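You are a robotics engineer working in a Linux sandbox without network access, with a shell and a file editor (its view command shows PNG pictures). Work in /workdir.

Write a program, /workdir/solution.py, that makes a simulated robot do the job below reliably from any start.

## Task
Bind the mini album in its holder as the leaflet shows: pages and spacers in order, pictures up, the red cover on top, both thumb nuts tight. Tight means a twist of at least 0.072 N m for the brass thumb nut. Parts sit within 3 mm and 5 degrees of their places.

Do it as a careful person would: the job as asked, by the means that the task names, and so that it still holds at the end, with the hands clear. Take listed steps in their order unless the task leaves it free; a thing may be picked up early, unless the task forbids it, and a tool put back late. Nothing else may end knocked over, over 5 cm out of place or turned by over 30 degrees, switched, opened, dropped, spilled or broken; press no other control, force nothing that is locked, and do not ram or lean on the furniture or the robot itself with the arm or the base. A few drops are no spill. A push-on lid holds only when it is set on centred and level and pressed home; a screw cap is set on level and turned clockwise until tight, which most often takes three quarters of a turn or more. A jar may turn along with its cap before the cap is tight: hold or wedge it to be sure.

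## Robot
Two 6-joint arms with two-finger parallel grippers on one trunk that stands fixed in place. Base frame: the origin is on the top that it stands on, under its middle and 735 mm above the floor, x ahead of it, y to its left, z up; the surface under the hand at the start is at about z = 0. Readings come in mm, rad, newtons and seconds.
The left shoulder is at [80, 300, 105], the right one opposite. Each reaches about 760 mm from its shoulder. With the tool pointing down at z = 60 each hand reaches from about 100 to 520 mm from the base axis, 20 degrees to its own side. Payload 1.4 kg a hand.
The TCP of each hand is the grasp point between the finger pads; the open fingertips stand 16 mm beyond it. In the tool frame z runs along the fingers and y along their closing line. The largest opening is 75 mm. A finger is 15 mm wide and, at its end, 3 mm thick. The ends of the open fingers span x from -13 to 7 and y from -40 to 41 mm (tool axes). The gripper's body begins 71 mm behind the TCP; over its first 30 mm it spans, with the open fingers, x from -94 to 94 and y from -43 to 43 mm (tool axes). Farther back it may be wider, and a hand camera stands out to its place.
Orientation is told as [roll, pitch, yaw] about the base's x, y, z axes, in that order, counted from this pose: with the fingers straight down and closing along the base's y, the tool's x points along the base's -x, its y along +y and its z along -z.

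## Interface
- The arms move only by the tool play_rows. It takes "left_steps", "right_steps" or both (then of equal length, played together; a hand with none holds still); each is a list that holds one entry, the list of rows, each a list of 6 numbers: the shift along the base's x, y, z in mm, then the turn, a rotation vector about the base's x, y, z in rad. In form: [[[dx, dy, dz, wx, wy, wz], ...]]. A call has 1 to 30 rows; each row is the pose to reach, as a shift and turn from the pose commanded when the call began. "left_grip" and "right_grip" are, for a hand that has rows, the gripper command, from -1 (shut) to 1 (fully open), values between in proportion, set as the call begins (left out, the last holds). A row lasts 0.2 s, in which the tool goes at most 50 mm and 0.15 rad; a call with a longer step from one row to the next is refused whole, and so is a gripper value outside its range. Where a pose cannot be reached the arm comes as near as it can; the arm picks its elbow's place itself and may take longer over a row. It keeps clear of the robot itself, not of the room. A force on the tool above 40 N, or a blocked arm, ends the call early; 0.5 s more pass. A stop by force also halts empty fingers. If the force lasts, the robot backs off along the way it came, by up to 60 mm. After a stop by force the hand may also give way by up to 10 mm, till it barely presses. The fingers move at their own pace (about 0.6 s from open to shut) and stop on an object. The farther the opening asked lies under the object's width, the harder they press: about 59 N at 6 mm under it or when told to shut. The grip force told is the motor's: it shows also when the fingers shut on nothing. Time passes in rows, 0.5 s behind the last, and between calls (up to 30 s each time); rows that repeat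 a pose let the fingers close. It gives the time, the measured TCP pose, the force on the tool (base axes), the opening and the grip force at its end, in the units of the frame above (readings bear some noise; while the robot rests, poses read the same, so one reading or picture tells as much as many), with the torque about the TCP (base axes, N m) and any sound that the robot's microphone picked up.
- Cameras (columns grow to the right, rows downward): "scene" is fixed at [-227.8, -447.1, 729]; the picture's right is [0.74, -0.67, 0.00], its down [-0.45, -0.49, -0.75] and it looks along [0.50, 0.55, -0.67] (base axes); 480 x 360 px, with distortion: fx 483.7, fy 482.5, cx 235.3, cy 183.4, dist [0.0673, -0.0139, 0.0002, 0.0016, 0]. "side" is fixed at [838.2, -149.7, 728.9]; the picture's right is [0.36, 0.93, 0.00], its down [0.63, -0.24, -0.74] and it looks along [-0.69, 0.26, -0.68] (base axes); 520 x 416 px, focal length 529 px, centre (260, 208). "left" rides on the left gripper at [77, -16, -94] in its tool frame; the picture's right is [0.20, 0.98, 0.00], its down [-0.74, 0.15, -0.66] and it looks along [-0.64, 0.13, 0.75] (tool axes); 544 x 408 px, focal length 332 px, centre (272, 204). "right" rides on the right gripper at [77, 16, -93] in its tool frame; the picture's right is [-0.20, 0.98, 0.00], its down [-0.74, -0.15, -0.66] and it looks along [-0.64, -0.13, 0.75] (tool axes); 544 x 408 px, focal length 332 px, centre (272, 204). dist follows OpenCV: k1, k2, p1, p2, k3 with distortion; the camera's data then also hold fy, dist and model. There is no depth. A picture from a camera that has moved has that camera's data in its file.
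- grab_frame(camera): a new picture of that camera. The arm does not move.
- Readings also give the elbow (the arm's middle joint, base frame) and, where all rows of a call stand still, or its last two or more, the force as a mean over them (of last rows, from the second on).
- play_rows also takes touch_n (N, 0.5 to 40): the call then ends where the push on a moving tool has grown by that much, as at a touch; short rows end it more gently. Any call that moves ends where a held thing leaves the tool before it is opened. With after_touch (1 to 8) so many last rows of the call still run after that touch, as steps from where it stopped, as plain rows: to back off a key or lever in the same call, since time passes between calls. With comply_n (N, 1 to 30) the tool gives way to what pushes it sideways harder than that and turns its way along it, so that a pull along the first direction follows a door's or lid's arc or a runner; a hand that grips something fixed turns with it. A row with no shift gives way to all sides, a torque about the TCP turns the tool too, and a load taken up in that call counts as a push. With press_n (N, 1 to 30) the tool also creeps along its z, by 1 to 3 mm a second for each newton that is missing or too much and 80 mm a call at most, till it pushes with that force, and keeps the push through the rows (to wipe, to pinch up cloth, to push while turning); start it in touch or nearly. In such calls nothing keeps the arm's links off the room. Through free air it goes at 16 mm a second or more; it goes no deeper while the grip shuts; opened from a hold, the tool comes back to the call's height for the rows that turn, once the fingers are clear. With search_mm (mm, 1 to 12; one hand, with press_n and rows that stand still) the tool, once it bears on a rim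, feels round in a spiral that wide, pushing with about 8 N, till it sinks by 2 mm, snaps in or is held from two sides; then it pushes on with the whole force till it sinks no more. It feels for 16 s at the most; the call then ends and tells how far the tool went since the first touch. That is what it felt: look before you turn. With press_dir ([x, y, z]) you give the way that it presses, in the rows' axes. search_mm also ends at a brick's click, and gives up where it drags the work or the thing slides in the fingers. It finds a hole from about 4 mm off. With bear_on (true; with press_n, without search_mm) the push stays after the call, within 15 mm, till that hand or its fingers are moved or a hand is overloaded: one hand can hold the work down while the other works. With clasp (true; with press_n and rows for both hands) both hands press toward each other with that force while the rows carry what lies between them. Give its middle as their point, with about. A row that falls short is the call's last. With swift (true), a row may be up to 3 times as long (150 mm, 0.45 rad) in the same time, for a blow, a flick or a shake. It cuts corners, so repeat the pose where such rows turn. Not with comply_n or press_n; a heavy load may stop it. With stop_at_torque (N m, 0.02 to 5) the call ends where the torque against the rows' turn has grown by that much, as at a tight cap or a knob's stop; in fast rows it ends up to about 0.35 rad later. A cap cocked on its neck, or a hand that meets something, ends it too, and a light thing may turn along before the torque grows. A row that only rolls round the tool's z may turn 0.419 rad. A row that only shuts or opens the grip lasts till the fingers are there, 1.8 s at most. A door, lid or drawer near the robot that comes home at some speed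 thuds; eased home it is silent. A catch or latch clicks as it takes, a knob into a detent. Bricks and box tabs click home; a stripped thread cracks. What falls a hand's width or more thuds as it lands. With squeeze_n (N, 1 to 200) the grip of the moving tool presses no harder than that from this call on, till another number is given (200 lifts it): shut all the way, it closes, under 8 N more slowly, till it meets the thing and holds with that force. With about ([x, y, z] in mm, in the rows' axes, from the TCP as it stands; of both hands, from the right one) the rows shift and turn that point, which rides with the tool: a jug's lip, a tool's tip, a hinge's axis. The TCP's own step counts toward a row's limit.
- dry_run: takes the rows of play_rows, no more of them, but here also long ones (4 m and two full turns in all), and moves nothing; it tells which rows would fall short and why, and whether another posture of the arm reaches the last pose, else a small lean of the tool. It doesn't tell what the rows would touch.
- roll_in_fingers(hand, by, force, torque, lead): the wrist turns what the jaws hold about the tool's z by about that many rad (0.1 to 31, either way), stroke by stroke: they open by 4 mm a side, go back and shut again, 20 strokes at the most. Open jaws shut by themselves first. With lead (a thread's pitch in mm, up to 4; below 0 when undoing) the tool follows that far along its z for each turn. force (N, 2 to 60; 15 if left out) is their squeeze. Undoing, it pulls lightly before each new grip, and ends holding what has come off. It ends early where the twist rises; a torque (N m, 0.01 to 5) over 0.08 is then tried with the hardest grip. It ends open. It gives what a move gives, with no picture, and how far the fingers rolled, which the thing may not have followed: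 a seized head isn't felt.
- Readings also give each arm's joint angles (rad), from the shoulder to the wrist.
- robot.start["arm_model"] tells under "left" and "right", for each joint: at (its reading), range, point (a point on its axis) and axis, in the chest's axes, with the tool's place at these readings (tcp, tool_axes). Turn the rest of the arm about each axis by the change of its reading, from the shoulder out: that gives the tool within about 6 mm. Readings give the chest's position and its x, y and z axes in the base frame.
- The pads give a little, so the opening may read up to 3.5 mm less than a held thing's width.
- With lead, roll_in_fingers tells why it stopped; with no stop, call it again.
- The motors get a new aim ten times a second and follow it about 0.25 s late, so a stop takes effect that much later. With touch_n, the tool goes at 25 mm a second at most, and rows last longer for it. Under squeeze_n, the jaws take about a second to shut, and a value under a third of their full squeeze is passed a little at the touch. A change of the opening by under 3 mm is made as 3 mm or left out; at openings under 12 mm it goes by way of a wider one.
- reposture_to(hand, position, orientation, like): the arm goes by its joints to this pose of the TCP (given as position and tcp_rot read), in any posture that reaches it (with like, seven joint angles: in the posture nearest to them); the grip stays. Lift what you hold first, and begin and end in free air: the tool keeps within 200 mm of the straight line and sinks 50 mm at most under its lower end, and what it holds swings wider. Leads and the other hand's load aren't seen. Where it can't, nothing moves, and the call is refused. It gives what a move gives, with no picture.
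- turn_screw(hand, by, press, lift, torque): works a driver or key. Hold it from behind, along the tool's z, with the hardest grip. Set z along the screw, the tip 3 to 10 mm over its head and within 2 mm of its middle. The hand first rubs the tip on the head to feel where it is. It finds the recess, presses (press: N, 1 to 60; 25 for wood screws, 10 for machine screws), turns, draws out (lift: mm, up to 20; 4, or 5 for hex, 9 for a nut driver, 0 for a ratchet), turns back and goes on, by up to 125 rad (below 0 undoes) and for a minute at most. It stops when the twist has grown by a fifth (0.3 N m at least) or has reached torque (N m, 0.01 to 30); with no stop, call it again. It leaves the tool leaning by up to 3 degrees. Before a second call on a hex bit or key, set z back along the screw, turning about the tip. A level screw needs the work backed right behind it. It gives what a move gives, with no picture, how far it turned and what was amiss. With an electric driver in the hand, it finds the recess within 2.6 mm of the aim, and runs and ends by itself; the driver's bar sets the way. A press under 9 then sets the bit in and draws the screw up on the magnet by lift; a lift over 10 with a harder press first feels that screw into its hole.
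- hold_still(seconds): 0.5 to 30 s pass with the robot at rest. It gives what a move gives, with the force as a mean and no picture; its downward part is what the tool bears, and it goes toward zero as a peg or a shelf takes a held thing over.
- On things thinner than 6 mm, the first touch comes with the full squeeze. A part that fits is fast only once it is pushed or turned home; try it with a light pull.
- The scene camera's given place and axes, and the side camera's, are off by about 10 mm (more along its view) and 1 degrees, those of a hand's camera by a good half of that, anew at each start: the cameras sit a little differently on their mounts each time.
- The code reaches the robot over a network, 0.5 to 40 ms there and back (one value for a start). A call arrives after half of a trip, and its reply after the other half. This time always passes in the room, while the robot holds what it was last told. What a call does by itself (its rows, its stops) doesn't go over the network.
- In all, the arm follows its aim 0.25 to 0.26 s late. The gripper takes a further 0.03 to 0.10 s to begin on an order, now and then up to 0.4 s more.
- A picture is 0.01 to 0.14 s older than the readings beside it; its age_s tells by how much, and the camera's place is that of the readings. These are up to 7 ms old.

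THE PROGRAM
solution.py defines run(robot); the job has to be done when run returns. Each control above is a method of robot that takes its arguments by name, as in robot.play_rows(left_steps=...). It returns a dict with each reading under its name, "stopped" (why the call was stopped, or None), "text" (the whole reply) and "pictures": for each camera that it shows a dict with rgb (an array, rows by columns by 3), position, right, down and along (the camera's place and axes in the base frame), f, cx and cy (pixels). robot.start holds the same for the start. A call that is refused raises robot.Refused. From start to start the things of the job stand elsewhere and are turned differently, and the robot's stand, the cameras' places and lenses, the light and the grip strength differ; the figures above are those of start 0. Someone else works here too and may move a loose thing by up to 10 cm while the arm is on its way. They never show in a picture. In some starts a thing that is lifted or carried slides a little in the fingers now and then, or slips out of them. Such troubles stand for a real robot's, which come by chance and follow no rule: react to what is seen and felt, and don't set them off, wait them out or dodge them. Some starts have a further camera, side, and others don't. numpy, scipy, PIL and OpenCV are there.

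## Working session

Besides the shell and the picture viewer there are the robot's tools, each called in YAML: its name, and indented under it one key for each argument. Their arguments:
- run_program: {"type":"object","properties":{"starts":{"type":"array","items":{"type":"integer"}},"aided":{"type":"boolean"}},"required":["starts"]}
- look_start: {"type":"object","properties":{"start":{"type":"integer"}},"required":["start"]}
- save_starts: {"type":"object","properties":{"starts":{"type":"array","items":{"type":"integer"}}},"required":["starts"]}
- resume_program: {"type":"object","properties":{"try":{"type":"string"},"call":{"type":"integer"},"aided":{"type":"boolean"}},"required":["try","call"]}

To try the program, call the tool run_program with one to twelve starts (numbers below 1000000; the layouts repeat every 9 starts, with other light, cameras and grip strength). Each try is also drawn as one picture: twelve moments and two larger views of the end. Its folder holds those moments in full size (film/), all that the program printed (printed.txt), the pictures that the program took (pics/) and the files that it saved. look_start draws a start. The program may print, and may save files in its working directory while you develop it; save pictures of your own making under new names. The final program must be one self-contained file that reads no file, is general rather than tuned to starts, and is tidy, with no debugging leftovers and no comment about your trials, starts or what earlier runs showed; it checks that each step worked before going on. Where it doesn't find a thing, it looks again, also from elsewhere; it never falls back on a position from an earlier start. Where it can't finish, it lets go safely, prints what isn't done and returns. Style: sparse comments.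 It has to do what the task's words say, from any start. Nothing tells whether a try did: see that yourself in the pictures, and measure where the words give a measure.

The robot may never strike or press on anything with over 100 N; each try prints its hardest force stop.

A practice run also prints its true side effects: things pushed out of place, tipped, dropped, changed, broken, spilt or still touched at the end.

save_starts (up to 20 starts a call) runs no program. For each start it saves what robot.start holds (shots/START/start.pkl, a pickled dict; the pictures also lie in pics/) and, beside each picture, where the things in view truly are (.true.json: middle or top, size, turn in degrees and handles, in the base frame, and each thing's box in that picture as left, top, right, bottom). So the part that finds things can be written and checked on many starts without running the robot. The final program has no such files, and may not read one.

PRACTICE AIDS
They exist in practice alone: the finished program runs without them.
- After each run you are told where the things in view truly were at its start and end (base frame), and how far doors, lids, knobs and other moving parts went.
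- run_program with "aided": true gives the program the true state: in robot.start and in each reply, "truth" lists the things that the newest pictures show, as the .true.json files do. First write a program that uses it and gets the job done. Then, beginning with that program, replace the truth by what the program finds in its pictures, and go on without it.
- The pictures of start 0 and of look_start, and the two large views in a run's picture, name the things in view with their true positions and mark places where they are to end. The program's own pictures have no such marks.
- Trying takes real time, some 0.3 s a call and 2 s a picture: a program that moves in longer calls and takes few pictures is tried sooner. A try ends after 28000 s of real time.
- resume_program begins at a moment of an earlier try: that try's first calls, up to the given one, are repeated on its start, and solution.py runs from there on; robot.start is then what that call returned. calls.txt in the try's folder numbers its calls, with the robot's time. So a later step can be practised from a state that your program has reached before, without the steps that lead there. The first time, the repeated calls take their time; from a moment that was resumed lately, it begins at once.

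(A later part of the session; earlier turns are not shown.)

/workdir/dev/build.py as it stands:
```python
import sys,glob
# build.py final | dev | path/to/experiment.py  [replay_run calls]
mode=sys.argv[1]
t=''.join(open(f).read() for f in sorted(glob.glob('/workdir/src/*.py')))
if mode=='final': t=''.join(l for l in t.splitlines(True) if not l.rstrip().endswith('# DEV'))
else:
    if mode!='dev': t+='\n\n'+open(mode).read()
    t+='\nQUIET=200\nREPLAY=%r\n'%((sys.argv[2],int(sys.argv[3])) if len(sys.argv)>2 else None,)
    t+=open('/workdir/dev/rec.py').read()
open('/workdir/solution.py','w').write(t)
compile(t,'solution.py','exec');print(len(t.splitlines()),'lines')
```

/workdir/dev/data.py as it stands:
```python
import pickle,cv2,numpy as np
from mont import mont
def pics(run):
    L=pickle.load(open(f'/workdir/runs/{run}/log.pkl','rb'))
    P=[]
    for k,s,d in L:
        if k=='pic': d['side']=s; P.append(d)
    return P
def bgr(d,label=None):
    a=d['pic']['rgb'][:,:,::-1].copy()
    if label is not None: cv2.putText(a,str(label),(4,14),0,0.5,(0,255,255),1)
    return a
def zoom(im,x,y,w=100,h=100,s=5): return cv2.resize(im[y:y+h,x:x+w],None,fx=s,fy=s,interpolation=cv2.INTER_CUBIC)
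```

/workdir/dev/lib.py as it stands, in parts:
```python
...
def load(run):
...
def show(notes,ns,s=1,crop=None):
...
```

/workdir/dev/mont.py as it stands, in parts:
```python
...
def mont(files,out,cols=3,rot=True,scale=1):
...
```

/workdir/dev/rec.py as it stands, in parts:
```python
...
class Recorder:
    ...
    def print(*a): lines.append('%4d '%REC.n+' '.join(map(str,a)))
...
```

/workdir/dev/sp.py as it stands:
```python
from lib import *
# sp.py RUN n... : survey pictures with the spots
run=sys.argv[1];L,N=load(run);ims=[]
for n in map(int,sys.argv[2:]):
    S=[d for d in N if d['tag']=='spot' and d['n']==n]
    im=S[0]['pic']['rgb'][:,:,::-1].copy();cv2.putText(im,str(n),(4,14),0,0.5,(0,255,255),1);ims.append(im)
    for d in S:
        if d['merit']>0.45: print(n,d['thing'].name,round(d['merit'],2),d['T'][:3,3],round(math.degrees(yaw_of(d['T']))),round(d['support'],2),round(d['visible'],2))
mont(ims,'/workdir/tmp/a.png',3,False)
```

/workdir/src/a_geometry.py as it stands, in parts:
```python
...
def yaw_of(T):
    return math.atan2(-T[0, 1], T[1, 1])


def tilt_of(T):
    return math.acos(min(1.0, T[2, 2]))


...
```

```bash
cd /workdir; for s in 100 102 103 104; do echo == $s; grep -c ' view ' runs/024_start$s/out.txt; grep -v ' view \|mount\|holder' runs/024_start$s/out.txt | cut -c1-130; done
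```

```text
== 100
15
  80     blue page [ 218.8 -158.9   12. ] 4 0.92 True
  80     pink page [214.8 -73.3  11.9] 4 0.86 True
  80     thumb nut [370.1  17.3  10.6] 0 0.96 True
  80     red cover [ 229. -247.   12.] 4 0.92 True
  80     spacer [200.9 171.7  12.9] 161 0.65 False
  80     thumb nut [320.3 164.4  11.2] 0 0.64 False
  80     spacer [ 352.3 -112.    12.6] 111 0.95 True
  80     spacer [395.1 -95.8  12.8] 111 0.88 True
  80     thumb nut [364.7 107.   11.6] 0 0.95 True
  80     green page [194.4 206.2  12. ] -18 0.98 True
  80     spacer [378.5 202.   14.9] 88 1.0 True
  80     spacer [331.4 203.6  15.4] 88 0.97 True
  80     yellow page [250.5 370.1  12. ] -18 0.89 True
  80     title page [222.3 286.4  12.1] -18 0.92 True
  80    checkpoint
  80 missing [] time 141.0
  82 blue page right [ 218.8 -158.9   12. ] [-24.    0.   -3.9] pitch -0.1 cost 2.96 crowding 0.0
  84 pink page left [214.8 -73.3  11.9] [-24.    0.   -3.9] pitch -0.1 cost 2.34 crowding 0.0
  85 thumb nut left [370.1  17.3  10.6] [ 0.   0.  -7.5] pitch -0.0 cost 2.73 crowding 0.0
  88 red cover right [ 229. -247.   12.] [-24.    0.   -3.4] pitch -0.0 cost 3.07 crowding 0.0
  89 spacer right [ 352.3 -112.    12.6] [-8.   0.  -3.4] pitch -0.2 cost 3.45 crowding 0.0
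  90 spacer right [395.1 -95.8  12.8] [-8.   0.  -3.4] pitch -0.2 cost 3.6 crowding 0.0
  92 thumb nut left [364.7 107.   11.6] [ 0.   0.  -7.5] pitch -0.0 cost 1.71 crowding 0.0
  94 green page left [194.4 206.2  12. ] [-24.    0.   -4.5] pitch -0.0 cost 1.96 crowding 0.0
  95 spacer left [378.5 202.   14.9] [ 8.  -0.  -3.9] pitch 0.1 cost 2.06 crowding 0.0
  96 spacer left [331.4 203.6  15.4] [ 8.  -0.  -4.5] pitch -0.0 cost 2.05 crowding 0.0
  97 yellow page left [250.5 370.1  12. ] [-24.    0.   -4.5] pitch -0.0 cost 2.01 crowding 0.0
 108 title page left [222.3 286.4  12.1] [-24.    0.   -2.8] pitch 0.3 cost 3.42 crowding 0.0
 108 The album is bound and both thumb nuts are tight.
== 102
15
  79     pink page [242.1 -37.2  12. ] -25 0.9 True
  79     blue page [ 202.  -112.7   12. ] -24 0.84 True
  79     red cover [ 171.3 -188.8   12. ] -24 0.98 True
  79     thumb nut [405.   69.7  10.9] 0 0.98 True
  79     spacer [224.3 182.5  11.8] 165 0.61 False
  79     spacer [419.9 -42.7  11.8] 120 0.92 True
  79     spacer [380.4 -65.5  11.6] 120 0.9 True
  79     spacer [393.4 243.9  12.8] 98 0.85 True
  79     title page [224.2 305.5  12.1] -14 0.83 True
  79     thumb nut [444.5 154.6  11.1] 0 0.97 True
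  79     thumb nut [288.7 401.9  11. ] 0 0.61 False
  79     spacer [438.1 251.3  14.2] 98 0.87 True
  79     yellow page [246.2 391.2  12. ] -13 0.9 True
  79     green page [202.2 219.7  12. ] -14 0.93 True
  79    checkpoint
  79 missing [] time 136.8
  80 pink page left [242.1 -37.2  12. ] [-24.    0.   -3.9] pitch -0.1 cost 2.22 crowding 0.0
  81 blue page left [ 202.  -112.7   12. ] [-24.    0.   -3.9] pitch -0.1 cost 2.8 crowding 0.0
  88 red cover right [ 171.3 -188.8   12. ] [-24.    0.   -2.8] pitch -0.1 cost 4.4 crowding 0.0
  90 thumb nut left [405.   69.7  10.9] [ 0.   0.  -7.5] pitch -0.0 cost 3.4 crowding 0.0
  91 spacer left [419.9 -42.7  11.8] [ 8.  -0.  -2.5] pitch 0.35 cost 4.1 crowding 0.0
  92 spacer left [380.4 -65.5  11.6] [ 8.  -0.  -2.5] pitch 0.35 cost 3.93 crowding 0.0
  93 spacer left [393.4 243.9  12.8] [ 8.  -0.  -3.9] pitch 0.1 cost 2.28 crowding 0.0
 102 title page left [224.2 305.5  12.1] [-10.    0.   -3.6] pitch 0.15 cost 3.33 crowding 0.0
 103 thumb nut left [444.5 154.6  11.1] [ 0.   0.  -7.5] pitch -0.0 cost 2.48 crowding 0.0
 104 spacer left [438.1 251.3  14.2] [ 8.  -0.  -3.9] pitch 0.1 cost 2.28 crowding 0.0
 105 yellow page left [246.2 391.2  12. ] [-24.    0.   -4.5] pitch -0.0 cost 2.22 crowding 0.0
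 109 green page left [202.2 219.7  12. ] [-24.    0.   -3.6] pitch 0.15 cost 2.47 crowding 0.0
 109 The album is bound and both thumb nuts are tight.
== 103
18
  88     thumb nut [260.9 -24.3  10.7] 0 0.96 True
  88     thumb nut [339.   -9.8  10.4] 0 0.85 True
  88     blue page [ 165.9 -129.8   12. ] 2 0.96 True
  88     red cover [ 172.7 -220.    12. ] 2 0.86 True
  88     pink page [164.1 -41.1  12. ] 2 0.9 True
  88     spacer [431.3 -61.4  11.5] 105 0.88 True
  88     spacer [394.6 -76.6  11.7] 104 0.86 True
  88     green page [186.  203.5  12. ] -14 0.81 True
  88     spacer [328.  250.7  15.8] 66 0.87 True
  88     spacer [370.2 232.1  16.4] 66 0.88 True
  88     yellow page [224.4 376.9  12.1] -13 0.93 True
  88     title page [206.8 288.5  12.1] -14 0.91 True
  88    checkpoint
  88 missing [] time 161.0
  89 thumb nut left [260.9 -24.3  10.7] [ 0.   0.  -7.5] pitch -0.0 cost 1.67 crowding 0.0
  90 thumb nut left [339.   -9.8  10.4] [ 0.   0.  -7.5] pitch -0.0 cost 2.35 crowding 0.0
  92 blue page right [ 165.9 -129.8   12. ] [-24.    0.   -3.9] pitch -0.1 cost 3.01 crowding 0.0
  95 red cover right [ 172.7 -220.    12. ] [-24.    0.   -3.4] pitch -0.0 cost 3.25 crowding 0.0
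  97 pink page left [164.1 -41.1  12. ] [-24.    0.   -4.5] pitch -0.0 cost 2.11 crowding 0.0
  98 spacer left [431.3 -61.4  11.5] [ 8.  -0.  -2.5] pitch 0.35 cost 4.25 crowding 0.0
 100 spacer right [394.6 -76.6  11.7] [-8.   0.  -3.4] pitch -0.2 cost 3.65 crowding 0.0
 102 green page left [186.  203.5  12. ] [-24.    0.   -3.9] pitch -0.1 cost 1.98 crowding 0.0
 103 spacer left [328.  250.7  15.8] [-8.   0.  -4.5] pitch -0.0 cost 2.06 crowding 0.0
 104 spacer left [370.2 232.1  16.4] [-8.   0.  -4.5] pitch -0.0 cost 2.07 crowding 0.0
 105 yellow page left [224.4 376.9  12.1] [-24.    0.   -4.5] pitch -0.0 cost 2.01 crowding 0.0
 121 title page left [206.8 288.5  12.1] [-24.   0.  -2.] pitch 0.45 cost 3.98 crowding 0.0
 121 The album is bound and both thumb nuts are tight.
== 104
18
  88     thumb nut [ 524.3 -181.8    9.6] 0 0.67 False
  88     thumb nut [ 524.8 -149.6   10.8] 0 0.63 False
  88     red cover [ 161.4 -230.4   12. ] 5 0.89 True
  88     blue page [ 156.9 -143.4   12. ] 5 0.91 True
  88     spacer [262.3  23.4  12.4] -3 0.6 False
  88     pink page [149.7 -56.   11.9] 5 0.95 True
  88     spacer [ 307.8 -126.1    5.8] 113 0.91 True
  88     thumb nut [351.7  52.   10.8] 0 0.95 True
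  88     spacer [ 352.9 -104.2   12.1] 112 0.91 True
  88     spacer [322.4 216.4   9.4] 86 0.93 True
  88     spacer [364.8 215.1  12.7] 86 0.85 True
  88     green page [214.2 219.8  12. ] -8 0.91 True
  88     yellow page [239.4 395.   12.1] -8 0.88 True
  88     title page [226.7 307.8  12.1] -8 0.95 True
  88     thumb nut [201.8 421.7  11. ] 0 0.66 False
  88     thumb nut [278.8 411.5  11. ] 0 0.65 False
  88     thumb nut [372.2 108.5  10.9] 0 0.99 True
  88    checkpoint
  88 missing [] time 154.1
  90 red cover right [ 161.4 -230.4   12. ] [-24.    0.   -3.4] pitch -0.0 cost 2.88 crowding 0.0
  91 blue page right [ 156.9 -143.4   12. ] [-24.    0.   -4.5] pitch -0.0 cost 2.94 crowding 0.0
  93 pink page left [149.7 -56.   11.9] [-24.    0.   -4.5] pitch -0.0 cost 2.07 crowding 0.0
  95 spacer right [ 307.8 -126.1    5.8] [-8.   0.  -3.9] pitch -0.1 cost 3.17 crowding 0.0
  97 thumb nut left [351.7  52.   10.8] [ 0.   0.  -7.5] pitch -0.0 cost 1.64 crowding 0.0
  99 spacer right [ 352.9 -104.2   12.1] [-8.   0.  -3.9] pitch -0.1 cost 3.17 crowding 0.0
 101 spacer left [322.4 216.4   9.4] [ 8.  -0.  -4.5] pitch -0.0 cost 2.0 crowding 0.0
 102 spacer left [364.8 215.1  12.7] [ 8.  -0.  -4.5] pitch -0.0 cost 2.01 crowding 0.0
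 103 green page left [214.2 219.8  12. ] [-24.    0.   -3.9] pitch -0.1 cost 1.92 crowding 0.0
 104 yellow page left [239.4 395.   12.1] [-24.    0.   -4.5] pitch -0.0 cost 1.95 crowding 0.0
 110 title page left [226.7 307.8  12.1] [-24.    0.   -2.8] pitch 0.3 cost 2.5 crowding 0.0
 111 thumb nut left [372.2 108.5  10.9] [ 0.   0.  -7.5] pitch -0.0 cost 1.65 crowding 0.0
 111 The album is bound and both thumb nuts are tight.
```

```bash
cd /workdir && python3 dev/build.py dev
```

```text
1421 lines
```

run_program:
  starts: [101,102]
  aided: true

```text
start 101: the program ran to its end; ended at 1574 s after 1157 calls; force stops 0; side effects: none; picture: runs/025_start101/film.png
truly, at the start (base frame, mm): blue album page middle [164.0, -120.0, 12.0], turned -92.0 degrees; chipboard spacer middle [328.0, 215.0, 11.0], turned 11.0 degrees; yellow album page middle [218.0, 376.0, 12.0], turned -95.0 degrees; chipboard spacer middle [297.0, -86.0, 11.0], turned -25.0 degrees; pink album page middle [167.0, -32.0, 12.0], turned -92.0 degrees; chipboard spacer middle [373.0, 224.0, 11.0], turned 11.0 degrees; green album page middle [203.0, 201.0, 12.0], turned -95.0 degrees; chipboard spacer middle [339.0, -105.0, 11.0], turned -25.0 degrees; white title page middle [210.0, 288.0, 11.0], turned -95.0 degrees; album front cover middle [161.0, -208.0, 11.0], turned -92.0 degrees; brass thumb nut middle [352.0, 104.0, 6.0], turned -81.0 degrees; brass thumb nut middle [300.0, 14.0, 6.0], turned -84.0 degrees; spacer rest middle [350.0, 219.0, 5.0], turned 11.0 degrees; album leaflet middle [520.0, 190.0, 133.0], turned -93.0 degrees; letter t type block middle [549.0, -223.0, 12.0], turned 3.0 degrees; wood furniture strip middle [492.0, -155.0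, 6.0], turned 90.0 degrees
truly, at the end (base frame, mm): blue album page middle [242.0, 84.0, 20.0], turned -91.0 degrees; chipboard spacer middle [242.0, 106.0, 33.0], turned 90.0 degrees; yellow album page middle [241.0, 84.0, 26.0], turned -91.0 degrees; chipboard spacer middle [243.0, 105.0, 27.0], turned -91.0 degrees; pink album page middle [241.0, 84.0, 32.0], turned -91.0 degrees; chipboard spacer middle [241.0, 106.0, 39.0], turned 90.0 degrees; green album page middle [242.0, 85.0, 38.0], turned -91.0 degrees; chipboard spacer middle [242.0, 106.0, 21.0], turned -91.0 degrees; white title page middle [241.0, 85.0, 42.0], turned -91.0 degrees; album front cover middle [241.0, 85.0, 45.0], turned -90.0 degrees; brass thumb nut middle [282.0, 106.0, 52.0], turned 98.0 degrees; brass thumb nut middle [202.0, 106.0, 52.0], turned -58.0 degrees; page rest middle [210.0, 288.0, 5.0], turned -95.0 degrees; spacer rest middle [350.0, 219.0, 5.0], turned 11.0 degrees; spacer rest middle [318.0, -95.0, 5.0], turned -25.0 degrees; page rest middle [164.0, -120.0, 5.0], turned -92.0 degrees
thumb nut left [361.4  86.5  11. ] [ 0.   0.  -7.5] pitch -0.0 cost 2.89 crowding 0.0
1041   through 0 0
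1132 Trouble: the left arm stopped short
1157 The album is bound and both thumb nuts are tight. 
cpu 97

start 102: the program ran to its end; ended at 1310 s after 912 calls; force stops 0; side effects: none; picture: runs/025_start102/film.png
truly, at the start (base frame, mm): blue album page middle [194.0, -112.0, 12.0], turned -116.0 degrees; chipboard spacer middle [387.0, 240.0, 11.0], turned 6.0 degrees; yellow album page middle [246.0, 392.0, 12.0], turned -106.0 degrees; chipboard spacer middle [374.0, -68.0, 11.0], turned 28.0 degrees; pink album page middle [232.0, -33.0, 12.0], turned -116.0 degrees; chipboard spacer middle [433.0, 245.0, 11.0], turned 6.0 degrees; green album page middle [199.0, 223.0, 12.0], turned -106.0 degrees; chipboard spacer middle [415.0, -46.0, 11.0], turned 28.0 degrees; white title page middle [223.0, 307.0, 11.0], turned -106.0 degrees; album front cover middle [155.0, -191.0, 11.0], turned -116.0 degrees; brass thumb nut middle [435.0, 148.0, 6.0], turned -93.0 degrees; brass thumb nut middle [399.0, 72.0, 6.0], turned -88.0 degrees; spacer rest middle [410.0, 243.0, 5.0], turned 6.0 degrees; album leaflet middle [572.0, 192.0, 133.0], turned -88.0 degrees; page rest middle [223.0, 307.0, 5.0], turned -106.0 degrees; wood furniture strip middle [542.0, -155.0, 6.0], turned 90.0 degrees
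truly, at the end (base frame, mm): blue album page middle [292.0, 85.0, 20.0], turned -90.0 degrees; chipboard spacer middle [291.0, 106.0, 39.0], turned 90.0 degrees; yellow album page middle [292.0, 85.0, 26.0], turned -90.0 degrees; chipboard spacer middle [292.0, 106.0, 33.0], turned 90.0 degrees; pink album page middle [291.0, 85.0, 32.0], turned -90.0 degrees; chipboard spacer middle [292.0, 106.0, 21.0], turned 90.0 degrees; green album page middle [292.0, 85.0, 38.0], turned -90.0 degrees; chipboard spacer middle [292.0, 106.0, 27.0], turned 89.0 degrees; white title page middle [291.0, 85.0, 42.0], turned -90.0 degrees; album front cover middle [292.0, 85.0, 45.0], turned -90.0 degrees; brass thumb nut middle [252.0, 106.0, 52.0], turned -72.0 degrees; brass thumb nut middle [332.0, 106.0, 52.0], turned 124.0 degrees; page rest middle [223.0, 307.0, 5.0], turned -106.0 degrees; spacer rest middle [410.0, 243.0, 5.0], turned 6.0 degrees; album back cover middle [292.0, 85.0, 35.0], turned -90.0 degrees; page rest middle [194.0, -112.0, 5.0], turned -116.0 degrees
.43 crowding 0.0
 703   through 0 0
 783 thumb nut left [406.8  78.2  11. ] [ 0.   0.  -7.5] pitch -0.0 cost 3.47 crowding 0.4
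 817   through 0 0
 912 The album is bound and both thumb nuts are tight. 
cpu 87
```

```bash
cd /workdir; for s in 101 102; do echo == $s; grep -v '^.... \{4\}' runs/025_start$s/out.txt | cut -c1-150; grep 'short\|slid\|not seen\|twist\|seated' runs/025_start$s/out.txt | cut -c1-170; done
```

```text
== 101
  91 blue page right [ 176.6 -129.4   11.9] [-24.    0.   -4.5] pitch -0.0 cost 2.99 crowding 0.0
 134   through 0 0
 139 spacer right [ 350.4 -118.9   12.1] [-8.   0.  -3.9] pitch -0.1 cost 3.16 crowding 0.0
 167   through 0 0
 174 yellow page left [242.3 361.6  12.1] [-24.    0.   -4.5] pitch -0.0 cost 2.06 crowding 0.0
 199   through 0 0
 205 spacer right [310.1 -96.8  11. ] [-8.   0.  -3.9] pitch -0.1 cost 3.1 crowding 0.0
 383 Trouble: the spacer does not go onto the posts
 389 spacer right [310.  -98.4  12.1] [-8.   0.  -3.9] pitch -0.1 cost 3.11 crowding 0.0
 419   through 0 1
 425 pink page left [179.9 -38.5  12. ] [-24.    0.   -3.9] pitch -0.1 cost 2.16 crowding 0.0
 463   through 0 0
 468 spacer left [343.9 198.7  12.6] [ 8.  -0.  -3.9] pitch 0.1 cost 2.12 crowding 0.0
 621   through 0 6
 626 green page left [217.9 187.2  12.1] [-24.    0.   -3.9] pitch -0.1 cost 2.05 crowding 0.0
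 669   through 0 2
 674 spacer left [389.5 205.4  12.3] [ 8.  -0.  -3.9] pitch 0.1 cost 2.13 crowding 0.0
 707   through 0 0
 711 title page left [182.7 -42.   12. ] [-24.    0.   -3.9] pitch -0.1 cost 2.16 crowding 0.0
 713 Trouble: the title page is not where it was
 737 title page left [233.4 280.3  13.7] [-24.    0.   -2.5] pitch 0.15 cost 2.88 crowding 0.0
 765 Trouble: the title page is not right in the fingers
 778 title page left [230.9 272.9  11.7] [-24.    0.   -2.5] pitch 0.15 cost 2.82 crowding 0.0
 810   through 0 0
 815 red cover right [ 167.7 -214.3   12. ] [-24.    0.   -3.4] pitch -0.0 cost 2.97 crowding 0.0
 871   through 0 0
 876 thumb nut left [307.2  -1.   10.8] [ 0.   0.  -7.5] pitch -0.0 cost 2.83 crowding 0.0
 925   through 0 0
1016 thumb nut left [361.4  86.5  11. ] [ 0.   0.  -7.5] pitch -0.0 cost 2.89 crowding 0.0
1041   through 0 0
1132 Trouble: the left arm stopped short
1157 The album is bound and both thumb nuts are tight.
 138    seated 0.88 0.82 [ 1.2 -0.3  0.2  1.9  9.1 -4.6]
 171    seated 0.88 0.98 [ 0.3 -0.2  0.6  0.2  4.6 -0.5]
 203    seated 0.92 0.98 [-0.4  0.9  0.7  1.9  7.7  2.8]
 423    seated 0.83 0.97 [ 0.6 -0.9  0.8 -0.6  1.1  5.6]
 467    seated 0.87 0.9 [-0.4  0.1  0.5  4.8  6.6 -4.2]
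 528    slid? 0.79 0.81 [ 0.5 -0.2  0.2 -0.   9.8  3.7]
 543    slid? 0.78 0.78 [ 0.5 -0.2  0.2 -0.1  4.8  4.4]
 607    slid? 0.79 0.81 [ 0.5 -0.2  0.1 -0.   5.   4.2]
 615    slid? 0.8 0.8 [  0.7  -0.1  -0.2  -0.8 -19.5   3.2]
 619    slid? 0.77 0.83 [-0.1 -0.3  1.3 -0.4 -3.   5.8]
 621    slid? 0.75 0.77 [  1.2  -0.1   0.3  -0.2 -12.3   3.5]
 625    seated 0.72 0.99 [-0.5 -0.3 -0.3  0.1  3.3 10.8]
 665    slid? 0.49 0.79 [  0.2  -0.    1.1   3.8 -55.7  -0.7]
 667    slid? 0.78 0.79 [-0.1 -0.   0.2  3.2  1.   1. ]
 673    seated 0.84 0.9 [-0.2 -0.1  0.5  6.7  2.8 -7.6]
 702    slid? 0.79 0.79 [ 1.5 -0.1 -0.  -0.2 11.2 -0.5]
 705    slid? 0.79 0.76 [ 1.5 -0.1 -0.   0.1 10.7 -0.4]
 707    slid? 0.77 0.75 [ 1.4 -0.1  0.3  0.  11.9 -0. ]
 710    seated 0.82 0.99 [ -0.8   0.3  -0.4  -0.1 -10.1   4.8]
 765    slid? 0.06 0.18 [  -9.     0.     4.6    0.2 -116.4    5.2]
 813    seated 0.93 0.96 [-0.5  0.5  0.6  4.6  7.8  1.6]
 874    seated 0.89 0.96 [ -1.    0.1  -0.4   1.2 -10.1   2. ]
1005    twist 0.04 idle 0.045 gap 16.2
1006    twist 0.11 idle 0.045 gap 16.0
1007    twist 0.2 idle 0.045 gap 16.0
1008    twist 0.23 idle 0.045 gap 16.2
1009    twist 0.15 idle 0.045 gap 16.6
1010    twist 0.13 idle 0.045 gap 17.0
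1011    twist 0.19 idle 0.045 gap 16.2
1128    twist 0.14 idle 0.04 gap 17.0
1129    twist 0.1 idle 0.04 gap 16.0
1130    twist 0.22 idle 0.04 gap 16.3
1131    twist 0.04 idle 0.04 gap 13.0
1132    short: left stopped in row 4 (left hand): the held thing left the tool; the commanded pose is now the measured one []
1132 Trouble: the left arm stopped short
1142    twist 0.16 idle 0.06 gap 16.8
1143    twist 0.14 idle 0.06 gap 17.0
1149    twist 0.35 idle 0.06 gap 16.0
1150    twist 0.21 idle 0.06 gap 16.8
1151    twist 0.11 idle 0.06 gap 16.6
1152    twist 0.28 idle 0.06 gap 16.2
== 102
 104 blue page left [ 206.6 -108.7   12. ] [-24.    0.   -3.9] pitch -0.1 cost 2.77 crowding 0.0
 133   through 0 0
 138 spacer left [436.4 251.7  16.1] [ 8.  -0.  -3.9] pitch 0.1 cost 2.29 crowding 0.0
 180   through 0 0
 185 yellow page left [244.  390.9  12. ] [-24.    0.   -4.5] pitch -0.0 cost 2.22 crowding 0.0
 214   through 0 0
 219 spacer left [427.4 -39.5  11.6] [ 8.  -0.  -2.5] pitch 0.35 cost 4.15 crowding 0.0
 258   through 0 0
 263 pink page left [240.9 -38.6  12. ] [-24.    0.   -3.9] pitch -0.1 cost 2.22 crowding 0.0
 286   through 0 0
 291 spacer left [387.5 -62.7  11.7] [ 8.  -0.  -2.5] pitch 0.35 cost 3.97 crowding 0.0
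 418   through 0 8
 426 green page left [202.6 222.   12. ] [-24.    0.   -3.6] pitch 0.15 cost 2.46 crowding 0.0
 455   through 0 0
 460 spacer left [389.7 245.1  11.9] [ 8.  -0.  -3.9] pitch 0.1 cost 2.28 crowding 0.0
 542   through 0 6
 554 title page left [225.2 303.4  12. ] [-10.    0.   -3.6] pitch 0.15 cost 3.33 crowding 0.0
 592   through 0 2
 603 red cover right [ 170.7 -189.2   12.1] [-10.    0.   -2.3] pitch -0.2 cost 4.53 crowding 0.0
 664   through 1 1
 669 thumb nut left [440.8 155.4  10.8] [ 0.   0.  -7.5] pitch -0.0 cost 2.43 crowding 0.0
 703   through 0 0
 783 thumb nut left [406.8  78.2  11. ] [ 0.   0.  -7.5] pitch -0.0 cost 3.47 crowding 0.4
 817   through 0 0
 912 The album is bound and both thumb nuts are tight.
 137    seated 0.88 0.93 [  0.3  -0.4   0.4  -3.3  10.6 -10.4]
 184    seated 0.74 0.99 [-0.1 -0.7  0.1 -1.4  0.3 -0.7]
 218    seated 0.91 0.99 [ 0.3 -0.3  0.8  1.   3.9  3.5]
 256    slid? 0.78 0.82 [ 0.1 -0.1  1.1  0.6 -2.5  0.6]
 262    seated 0.8 0.94 [ 0.1  0.1  0.3  0.9  0.4 -5.6]
 290    seated 0.86 0.88 [-1.6  0.   1.1  3.5 -8.5  1.2]
 400    slid? 0.76 0.84 [-0.8 -0.3  1.1  0.5 -2.  -1.4]
 402    slid? 0.77 0.77 [  0.4   0.    0.2   1.5 -16.4  -4.5]
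 414    slid? 0.62 0.81 [   1.3   -0.2    2.2    0.6 -125.6  -16.3]
 416    slid? 0.73 0.87 [-1.5  0.1 -0.6  0.4 35.2 11.8]
 422    seated 0.83 0.97 [-0.1 -0.   0.2  0.2 -0.1  5.6]
 459    seated 0.92 0.94 [ 0.1 -0.6  0.5 -1.1  5.  -1.2]
 542    slid? 0.78 0.87 [  0.    0.    0.1   0.7 -18.3  -5.7]
 545    seated 0.78 0.96 [-0.3  0.6 -0.6  1.9  3.  -1.2]
 595    seated 0.94 0.96 [-1.2  0.5  0.5  0.7  6.1  1. ]
 617    holder not seen 0.92 12
 667    seated 0.92 0.96 [ 0.2  0.6  0.  -1.1  2.6  7.7]
 771    twist 0.04 idle 0.055 gap 16.4
 772    twist 0.16 idle 0.055 gap 16.0
 773    twist 0.18 idle 0.055 gap 16.8
 774    twist 0.08 idle 0.055 gap 17.2
 775    twist 0.11 idle 0.055 gap 16.0
 776    twist 0.22 idle 0.055 gap 16.8
 777    twist 0.09 idle 0.055 gap 16.8
 778    twist 0.19 idle 0.055 gap 16.0
 902    twist 0.08 idle 0.06 gap 17.2
 903    twist 0.14 idle 0.06 gap 16.0
 904    twist 0.22 idle 0.06 gap 16.8
 905    twist 0.06 idle 0.06 gap 16.8
 906    twist 0.21 idle 0.06 gap 16.0
 907    twist 0.19 idle 0.06 gap 17.2
```

View /workdir/runs/025_start101/film.png

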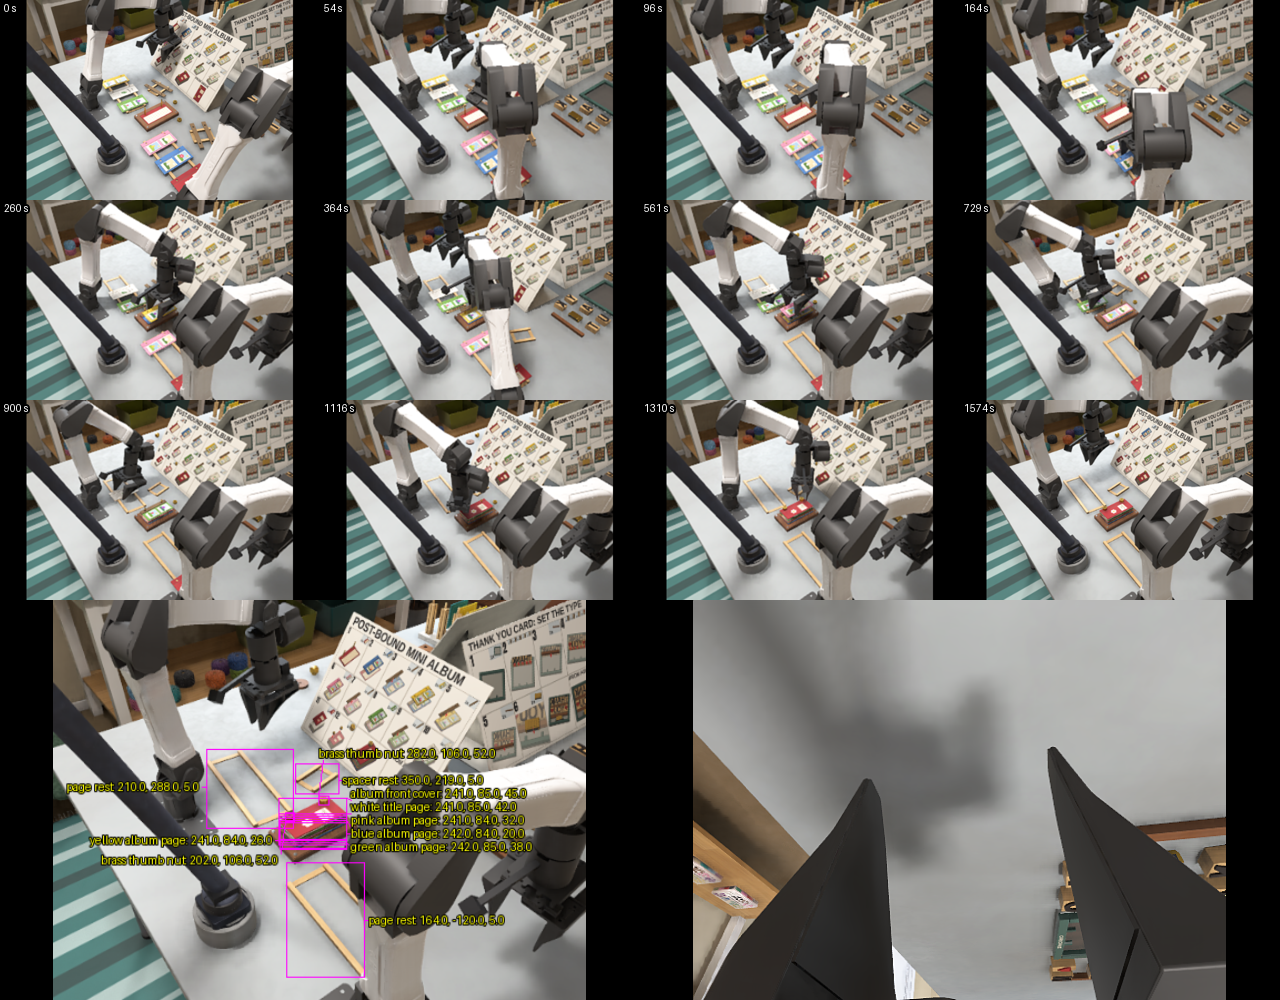

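```bash
cd /workdir && sed -n '1,45p' runs/025_start101/out.txt | cut -c1-220; awk '$1>=707 && $1<=812' runs/025_start101/out.txt | cut -c1-200
```

```text
   8    mount left 0.96
  10    holder left 0.93 0.76 [246.2 118.8  16.3]
  25    mount right 0.94
  27    holder right 0.99 0.61 [234.8  92.7  20.9]
  36    view right [179.6   7.6] 1.2 44 [('spa', 35, 0.94), ('pin', 22, 0.78), ('gre', 32, 0.9), ('thu', 37, 0.96)] ['blu', 'spa', 'yel', 'pin', 'gre', 'tit', 'red', 'thu']
  39    view right [265.1 -41.5] 1.8 85 [('spa', 35, 0.94), ('gre', 32, 0.9)] ['blu', 'spa', 'yel', 'gre', 'tit', 'red', 'thu']
  42    view right [ 270.5 -156. ] 1.5 44 [('spa', 35, 0.94), ('gre', 32, 0.9), ('blu', 39, 0.98), ('spa', 32, 0.89), ('spa', 29, 0.86)] ['blu', 'spa', 'yel', 'gre', 'tit', 'red', 'thu']
  45    view right [ 171.9 -159. ] 1.8 89 [('spa', 35, 0.94), ('gre', 32, 0.9), ('spa', 29, 0.86), ('tit', 33, 0.91)] ['spa', 'yel', 'gre', 'tit', 'red', 'thu']
  48    view right [ 171.9 -159. ] 0.9 54 [('spa', 35, 0.94), ('gre', 32, 0.9), ('spa', 29, 0.86), ('spa', 10, 0.63), ('red', 25, 0.81)] ['spa', 'yel', 'gre', 'red', 'thu']
  51    view right [ 270.5 -156. ] -1.2 59 [('spa', 35, 0.94), ('gre', 32, 0.9), ('spa', 10, 0.63)] ['spa', 'yel', 'gre', 'thu']
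  54    view right [ 232.  -246.8] -1.5 40 [('spa', 35, 0.94), ('gre', 32, 0.9), ('spa', 10, 0.63)] ['spa', 'yel', 'gre', 'thu']
  57    view right [ 315. -300.] -0.9 21 [('spa', 35, 0.94), ('gre', 32, 0.9), ('spa', 10, 0.63)] ['spa', 'yel', 'gre', 'thu']
  60    view right [265.1 -41.5] 0.0 21 [('spa', 35, 0.94), ('gre', 32, 0.9), ('spa', 5, 0.63), ('thu', 25, 0.81)] ['spa', 'yel', 'gre', 'thu']
  63    view right [ 332.4 -113.7] -0.3 15 [('spa', 35, 0.94), ('gre', 32, 0.9), ('spa', 5, 0.63), ('thu', 25, 0.81)] ['spa', 'yel', 'gre', 'thu']
  66    view right [179.6   7.6] -0.6 13 [('spa', 35, 0.94), ('gre', 32, 0.9), ('spa', 3, 0.63)] ['spa', 'yel', 'gre']
  70    view right [ 332.4 -113.7] 1.5 10 [('spa', 35, 0.94), ('gre', 32, 0.9), ('spa', 3, 0.63)] ['spa', 'yel', 'gre']
  73    view right [ 240. -300.] 1.8 10 [('spa', 35, 0.94), ('gre', 32, 0.9), ('spa', 3, 0.63)] ['spa', 'yel', 'gre']
  77    view left [208.6 198.4] 1.2 104 [('spa', 3, 0.63), ('yel', 11, 0.64)] ['spa', 'yel']
  80    view left [240. 300.] 0.9 51 [('spa', 3, 0.63), ('yel', 24, 0.8)] ['spa', 'yel']
  83    view left [232.  353.2] 1.2 54 [('spa', 3, 0.63)] ['spa']
  86    view left [332.4 113.7] 1.2 32 [('spa', 3, 0.63), ('spa', 23, 0.79)] ['spa']
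  89    view left [303.6 224.6] 0.6 42 [('spa', 3, 0.63)] []
  89     pink page [179.9 -38.5  12. ] -5 0.89 True
  89     blue page [ 176.6 -129.4   11.9] -4 0.96 True
  89     spacer [266.4  18.3  12. ] 176 0.63 False
  89     title page [182.7 -42.   12. ] -5 0.91 True
  89     red cover [ 167.7 -214.3   12. ] -4 0.9 True
  89     thumb nut [307.2  -1.   10.8] 0 0.99 True
  89     thumb nut [361.4  86.5  11. ] 0 0.92 True
  89     spacer [ 350.4 -118.9   12.1] 63 0.99 True
  89     spacer [310.1 -96.8  11. ] 63 0.96 True
  89     green page [217.9 187.2  12.1] -8 0.94 True
  89     yellow page [242.3 361.6  12.1] -7 0.86 True
  89     spacer [343.9 198.7  12.6] 98 0.9 True
  89     spacer [389.5 205.4  12.3] 98 0.87 True
  89    checkpoint
  91 blue page right [ 176.6 -129.4   11.9] [-24.    0.   -4.5] pitch -0.0 cost 2.99 crowding 0.0
  99    grasp error [ 0.1 -0.7  0.6 -0.3 -0.2 -1.2]
 105    posts 0.97 0.5 [-0.   0.1 -0.3]
 108    at [ 0.9 -1.  43.5  0.9 -1.  44.6] [-2.3 -4.  -1.1] 
 108      excess [3.9 0.  0.  0.1]
 113    at [-0.7  1.  44.5 -0.7  0.8 44.4] [0.5 0.3 0.3] 
 113      excess [2.8 0.  0.4 0.3]
 118    at [-0.5 -0.  43.8 -0.5 -0.1 44. ] [-1.2 -2.  -0.2] 
 118      excess [1.9 0.  0.3 0.1]
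 707    slid? 0.77 0.75 [ 1.4 -0.1  0.3  0.  11.9 -0. ]
 707    at [-0.8  0.4 27.4 -0.8  0.8 27. ] [-1.4  0.8 -0.2] 30.8
 707   through 0 0
 710    posts 0.62 1.0 [ 0.4  0.3 -1.2]
 710    seated 0.82 0.99 [ -0.8   0.3  -0.4  -0.1 -10.1   4.8]
 710    checkpoint
 711 title page left [182.7 -42.   12. ] [-24.    0.   -3.9] pitch -0.1 cost 2.16 crowding 0.0
 713 Trouble: the title page is not where it was
 713    checkpoint
 718    view left [218.5 100.3] -1.8 78 [] ['tit']
 721    view left [208.6 198.4] -1.5 44 [] ['tit']
 724    view left [232.  353.2] -0.6 42 [('tit', 30, 0.87)] ['tit']
 727    view left [240. 300.] -0.9 59 [('tit', 32, 0.9)] ['tit']
 730    view left [315. 300.] -1.8 53 [] []
 737 title page left [233.4 280.3  13.7] [-24.    0.   -2.5] pitch 0.15 cost 2.88 crowding 0.0
 761    grasp error [ -0.8   5.8  -4.9   9.5  -1.1 -45.1]
 765    slid? 0.06 0.18 [  -9.     0.     4.6    0.2 -116.4    5.2]
 765 Trouble: the title page is not right in the fingers
 765    checkpoint
 770    view left [232.  246.8] 0.6 130 [('tit', 29, 0.86)] ['tit']
 773    view left [208.6 198.4] 0.3 94 [] []
 778 title page left [230.9 272.9  11.7] [-24.    0.   -2.5] pitch 0.15 cost 2.82 crowding 0.0
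 785    grasp error [  0.8   0.6  -0.   -2.3 -10.   -2.2]
 791    posts 0.74 0.5 [ 0.5  0.3 -1.4]
 796    at [ 0.2 -0.7 43.7  0.1 -1.  47.2] [-0.5 -0.5 -0.4] 
 796      excess [1.6 0.  0.3 0.7]
 798    at [ 0.8 -0.  43.4  0.7 -0.2 47.3] [ 0.2  0.1 -0.1] 
 798      excess [1.  0.  0.3 0.6]
 801    at [-0.7  0.9 33.8 -0.7  0.7 34.8] [-1.5  0.   1.1] 40.0
 801      excess [4.6 0.  0.5 0.3]
 807    at [ 0.3 -0.3 33.2  0.3 -0.1 34.8] [ 0.6 -0.8  0.5] 
 807      excess [0.5 0.  0.4 0.4]
 810    at [-0.6  0.5 27.3 -0.6  0.6 26.7] [-1.4 -0.5  0.7] 30.8
 810   through 0 0
```

```bash
cd /workdir && awk '$1>=205 && $1<=300' runs/025_start101/out.txt | cut -c1-150; cat dev/r16.py | head -40; cat dev/s.py
```

```text
 205 spacer right [310.1 -96.8  11. ] [-8.   0.  -3.9] pitch -0.1 cost 3.1 crowding 0.0
 216    grasp error [1.1 0.1 0.5 6.6 2.3 4.2]
 222    posts 0.42 1.0 [ 0.4 -0.2  0.8]
 225    at [ 0.  -0.2 43.9  0.  -0.2 45.4] [-1.1 -2.3 -1. ] 
 225      excess [1.3 0.  0.1 0.1]
 232    at [ 1.2  2.2 43.9  1.2  2.2 45.9] [1.3 0.4 0.1] 
 232      excess [5.8 0.  0.4 0.1]
 236    at [ 0.1  0.2 44.   0.   0.3 45.8] [-1.7 -1.3 -0.2] 
 236      excess [0.2 0.  0.2 0.3]
 239    at [-0.5 -0.4 32.9 -0.5 -0.1 33.4] [-1.3 -3.9 -0.5] 40.0
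 239    posts 0.41 0.61 [ 0.5 -0.5  0.7]
 239      excess [2.1 0.  0.1 0.6]
 241    at [-0.5 -0.3 32.9 -0.5 -0.2 33.4] [-0.5 -2.4 -1.2] 
 241    posts 0.62 0.59 [ 0.5 -0.5  0.8]
 241      excess [2.1 0.1 0.2 0.2]
 243    at [-0.3 -0.1 32.9 -0.3 -0.1 33.5] [-1.4 -1.6 -0.2] 
 243    posts 0.61 0.64 [ 0.5 -0.5  1. ]
 243      excess [1.3 0.1 0.2 0.2]
 247    at [-0.2 -0.2 31.  -0.2 -0.1 31. ] [-2.9 -5.3  1.1] 30.8
 247    posts 0.41 0.6 [ 0.5 -0.4  0.6]
 249    at [-0.2 -0.  31.1 -0.2  0.1 31.1] [-2.3 -3.6  2.6] 30.8
 249    posts 0.29 0.64 [ 0.5 -0.5  0.6]
 251    at [ 0.1 -0.  31.1  0.1  0.  30.9] [-1.4 -2.1  2. ] 30.8
 251    posts 0.52 0.61 [ 0.5 -0.4  0.6]
 251      excess [2.3 1.8 0.1 0.1]
 255    at [-0.1  0.  31.4 -0.1  0.2 31.6] [-1.  -0.5 -1.6] 
 255    posts 0.31 0.66 [ 0.5 -0.5  0.5]
 255      excess [2.8 1.4 0.  0.6]
 259    at [ 0.2  0.  31.5  0.2  0.1 31.8] [ 1.3  2.9 -0.1] 
 259    posts 0.57 0.64 [ 0.5 -0.4  0.8]
 259      excess [2.  1.2 0.1 0.1]
 263    at [-0.5  0.4 31.2 -0.5  0.6 31.5] [-3.2 -6.1  0.3] 30.8
 263    posts 0.19 0.7 [ 0.5 -0.6  1. ]
 265    at [ 0.1  0.2 31.1  0.1  0.4 31. ] [-1.6 -3.4  3.7] 30.8
 265    posts 0.2 0.68 [ 0.5 -0.6  1. ]
 267    at [-0.3  1.2 32.1 -0.3  1.1 32.1] [-1.2 -3.6  2.2] 30.8
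 267    posts 0.06 0.75 [ 0.5 -0.5  0.8]
 267      excess [2.6 0.8 0.2 0.2]
 270    at [-0.2  0.7 32.6 -0.2  0.7 32.4] [-0.6 -1.3 -1.2] 
 270    posts 0.45 0.7 [ 0.5 -0.4  0.5]
 270      excess [1.8 0.5 0.2 0.1]
 274    at [-0.3  0.8 32.3 -0.3  0.8 32.1] [-1.6 -4.9  1.1] 30.8
 274    posts 0.19 0.73 [ 0.5 -0.5  0.8]
 276    at [-0.4  1.1 32.4 -0.5  1.  32.1] [-3.1 -5.4  0.5] 30.8
 276    posts 0.03 0.73 [ 0.5 -0.6  0.8]
 278    at [-0.   0.9 32.4 -0.   1.  32.1] [ 0.2 -0.6  4.5] 30.8
 278    posts 0.19 0.73 [ 0.5 -0.5  0.6]
 278      excess [0.4 0.8 0.4 0.1]
 281    at [-0.5  0.8 32.6 -0.5  0.7 32.4] [ 1.6  2.9 -0.3] 
 281    posts 0.32 0.7 [ 0.5 -0.5  0.7]
 281      excess [1.5 0.5 0.4 0.2]
 285    at [-0.6  0.8 32.2 -0.6  0.9 32.2] [-1.  -2.4  2.9] 30.8
 285    posts 0.19 0.73 [ 0.5 -0.5  0.4]
 287    at [-0.4  1.1 32.4 -0.4  1.1 32.2] [-1.6 -4.2  2.2] 30.8
 287    posts 0.12 0.75 [ 0.5 -0.6  0.8]
 289    at [-0.4  1.2 32.4 -0.4  1.2 32.1] [-0.2 -3.1  3. ] 30.8
 289    posts 0.09 0.75 [ 0.5 -0.6  0.9]
 289      excess [4.2 0.7 0.6 0.1]
 297    at [-0.6  0.4 32.7 -0.6  0.4 32.3] [ 0.5  1.9 -0.4] 
 297    posts 0.7 0.68 [ 0.5 -0.5  0.8]
 297      excess [2.6 0.6 0.6 0.2]
import lib
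from lib import *
data=[]
for r in ('022_start13','022_start14','022_start16','022_start17'):
    L,N=load(r); cnt={}
    for d in N:
        if d['tag']=='held':
            k=d['thing'].name; cnt[k]=cnt.get(k,0)+1
            if cnt[k] in (1,2,3): data.append(d)
print(len(data))
for w in (1.8,2.1,2.3,2.5,2.7,3.0):
    lib.WALL=w; S={}
    for d in data:
        T=d['fit'].T; ex=T@inv(moved(np.eye(4),d['off']))
        f=d['shot'].best_fit(d['thing'],[T],d['thing'].in_grip,ex)
        S.setdefault(d['thing'].name,[]).append(np.r_[f.support,diff(inv(T)@f.T,np.eye(4))[:3]*[np.sign(apply(inv(T),d['shot'].T[:3,3])[0]),1,1]])
    print(w,' '.join('%s %s'%(k[:5],np.round(np.mean(v,0),3)) for k,v in S.items()))
from lib import *
# s.py run scale cols [x0,y0,x1,y1] n n n ...
L,N=load(sys.argv[1]);s=int(sys.argv[2]);a=sys.argv[4:];crop=None
if ',' in a[0]: crop=[int(v) for v in a.pop(0).split(',')]
mont(show(N,[int(v) for v in a],s,crop),'/workdir/tmp/a.png',int(sys.argv[3]),False)
```

```bash
cd /workdir/dev && python3 sp.py 025_start101 39 45 48 724 727 730 | grep page; cp /workdir/tmp/a.png /workdir/tmp/b.png; python3 - <<'EOF'
from lib import *
L,N=load('025_start101')
for d in N:
    if d['tag']=='part' and 736<d['n']<790:
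        t=[x for x in d['truth'] if 'title' in x['name']]
        print(d['n'],round(d['merit'],2),round(d['fit'].support,2),round(d['fit'].visible,2),d['fit'].T[:3,3],np.degrees([yaw_of(d['fit'].T),tilt_of(d['fit'].T)]),[(x['centre'],x['yaw'],x['tilt']) for x in t])
ns=[d['n'] for d in N if d['tag'] in('part','held') and 736<d['n']<770];print(ns)
mont(show(N,ns),'/workdir/tmp/a.png',3,False)
EOF
```

```text
39 pink page 0.89 [179.76 -38.45  11.25] -5 0.85 0.91
39 pink page 0.55 [183.38   3.83  11.48] 175 0.56 0.95
39 pink page 0.49 [172.71 -36.91   9.7 ] -5 0.65 0.89
39 pink page 0.49 [184.62 -37.99   9.85] -5 0.65 0.93
39 green page 0.57 [223.13 140.26  12.31] -4 0.53 0.94
39 title page 0.5 [262.5   79.69  11.8 ] 177 0.65 1.0
45 blue page 0.96 [ 176.02 -129.14   10.46] -4 0.95 1.0
45 blue page 0.52 [177.27 -90.88  10.86] 180 0.47 1.0
45 title page 0.91 [182.85 -42.08  11.9 ] -5 0.93 1.0
45 title page 0.49 [175.77 -41.71  12.18] -5 0.65 1.0
48 title page 0.81 [183.9  -43.03  11.24] -5 0.94 0.91
48 title page 0.47 [278.75  18.14  11.65] 172 0.43 0.84
724 title page 0.87 [229.77 278.61  12.33] -7 0.92 0.84
724 title page 0.87 [229.79 278.57  12.25] -7 0.91 0.84
724 title page 0.86 [229.7  278.88  12.81] -7 0.91 0.83
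724 title page 0.57 [233.82 275.72   7.68] -7 0.65 0.88
724 title page 0.49 [223.47 279.68  12.88] -7 0.63 0.79
724 title page 0.48 [235.81 278.03  12.65] -7 0.61 0.9
724 title page 0.47 [234.71 320.06  12.9 ] 173 0.44 0.85
724 title page 0.45 [412.85 247.85  45.25] 85 0.52 1.0
727 title page 0.9 [229.82 280.04  14.15] -7 0.96 0.68
727 title page 0.86 [231.21 279.15  12.17] -7 0.94 0.69
727 title page 0.58 [234.87 279.67  15.  ] -7 0.75 0.7
727 title page 0.57 [237.05 278.27  11.74] -7 0.73 0.72
727 title page 0.48 [407.47 130.45  42.93] 87 0.54 1.0
730 title page 0.9 [233.38 280.27  13.75] -8 0.95 0.71
730 title page 0.64 [232.98 278.52  10.44] -7 0.74 0.75
730 title page 0.48 [239.61 280.45  15.57] -8 0.62 0.82
730 title page 0.47 [238.72 278.67  12.04] -8 0.61 0.83
739 0.88 0.94 1.0 [227.3  277.59  14.05] [-6.8   0.61] [([210.0, 288.0, 11.0], -95.0, 0)]
741 0.84 0.92 1.0 [229.4  277.24  12.96] [-7.15  0.24] [([210.0, 288.0, 11.0], -95.0, 0)]
749 0.87 0.93 1.0 [230.11 278.03  12.  ] [-7.37  0.27] [([210.0, 288.0, 11.0], -95.0, 0)]
755 0.85 0.9 1.0 [229.88 278.23  12.49] [-7.27  0.33] [([210.0, 288.0, 11.0], -95.0, 0)]
761 0.82 0.91 1.0 [229.97 278.24  12.33] [-7.23  0.27] [([210.0, 288.0, 11.0], -95.0, 0)]
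780 0.89 0.94 1.0 [227.71 273.08  13.62] [-4.03  0.63] [([210.0, 283.0, 11.0], -92.0, 0)]
782 0.8 0.9 1.0 [228.33 272.09  13.43] [-3.9  0.4] [([210.0, 283.0, 11.0], -92.0, 0)]
785 0.77 0.87 1.0 [228.31 273.04  12.56] [-4.11  0.31] [([210.0, 283.0, 11.0], -92.0, 0)]
[739, 741, 749, 755, 761, 765]
```

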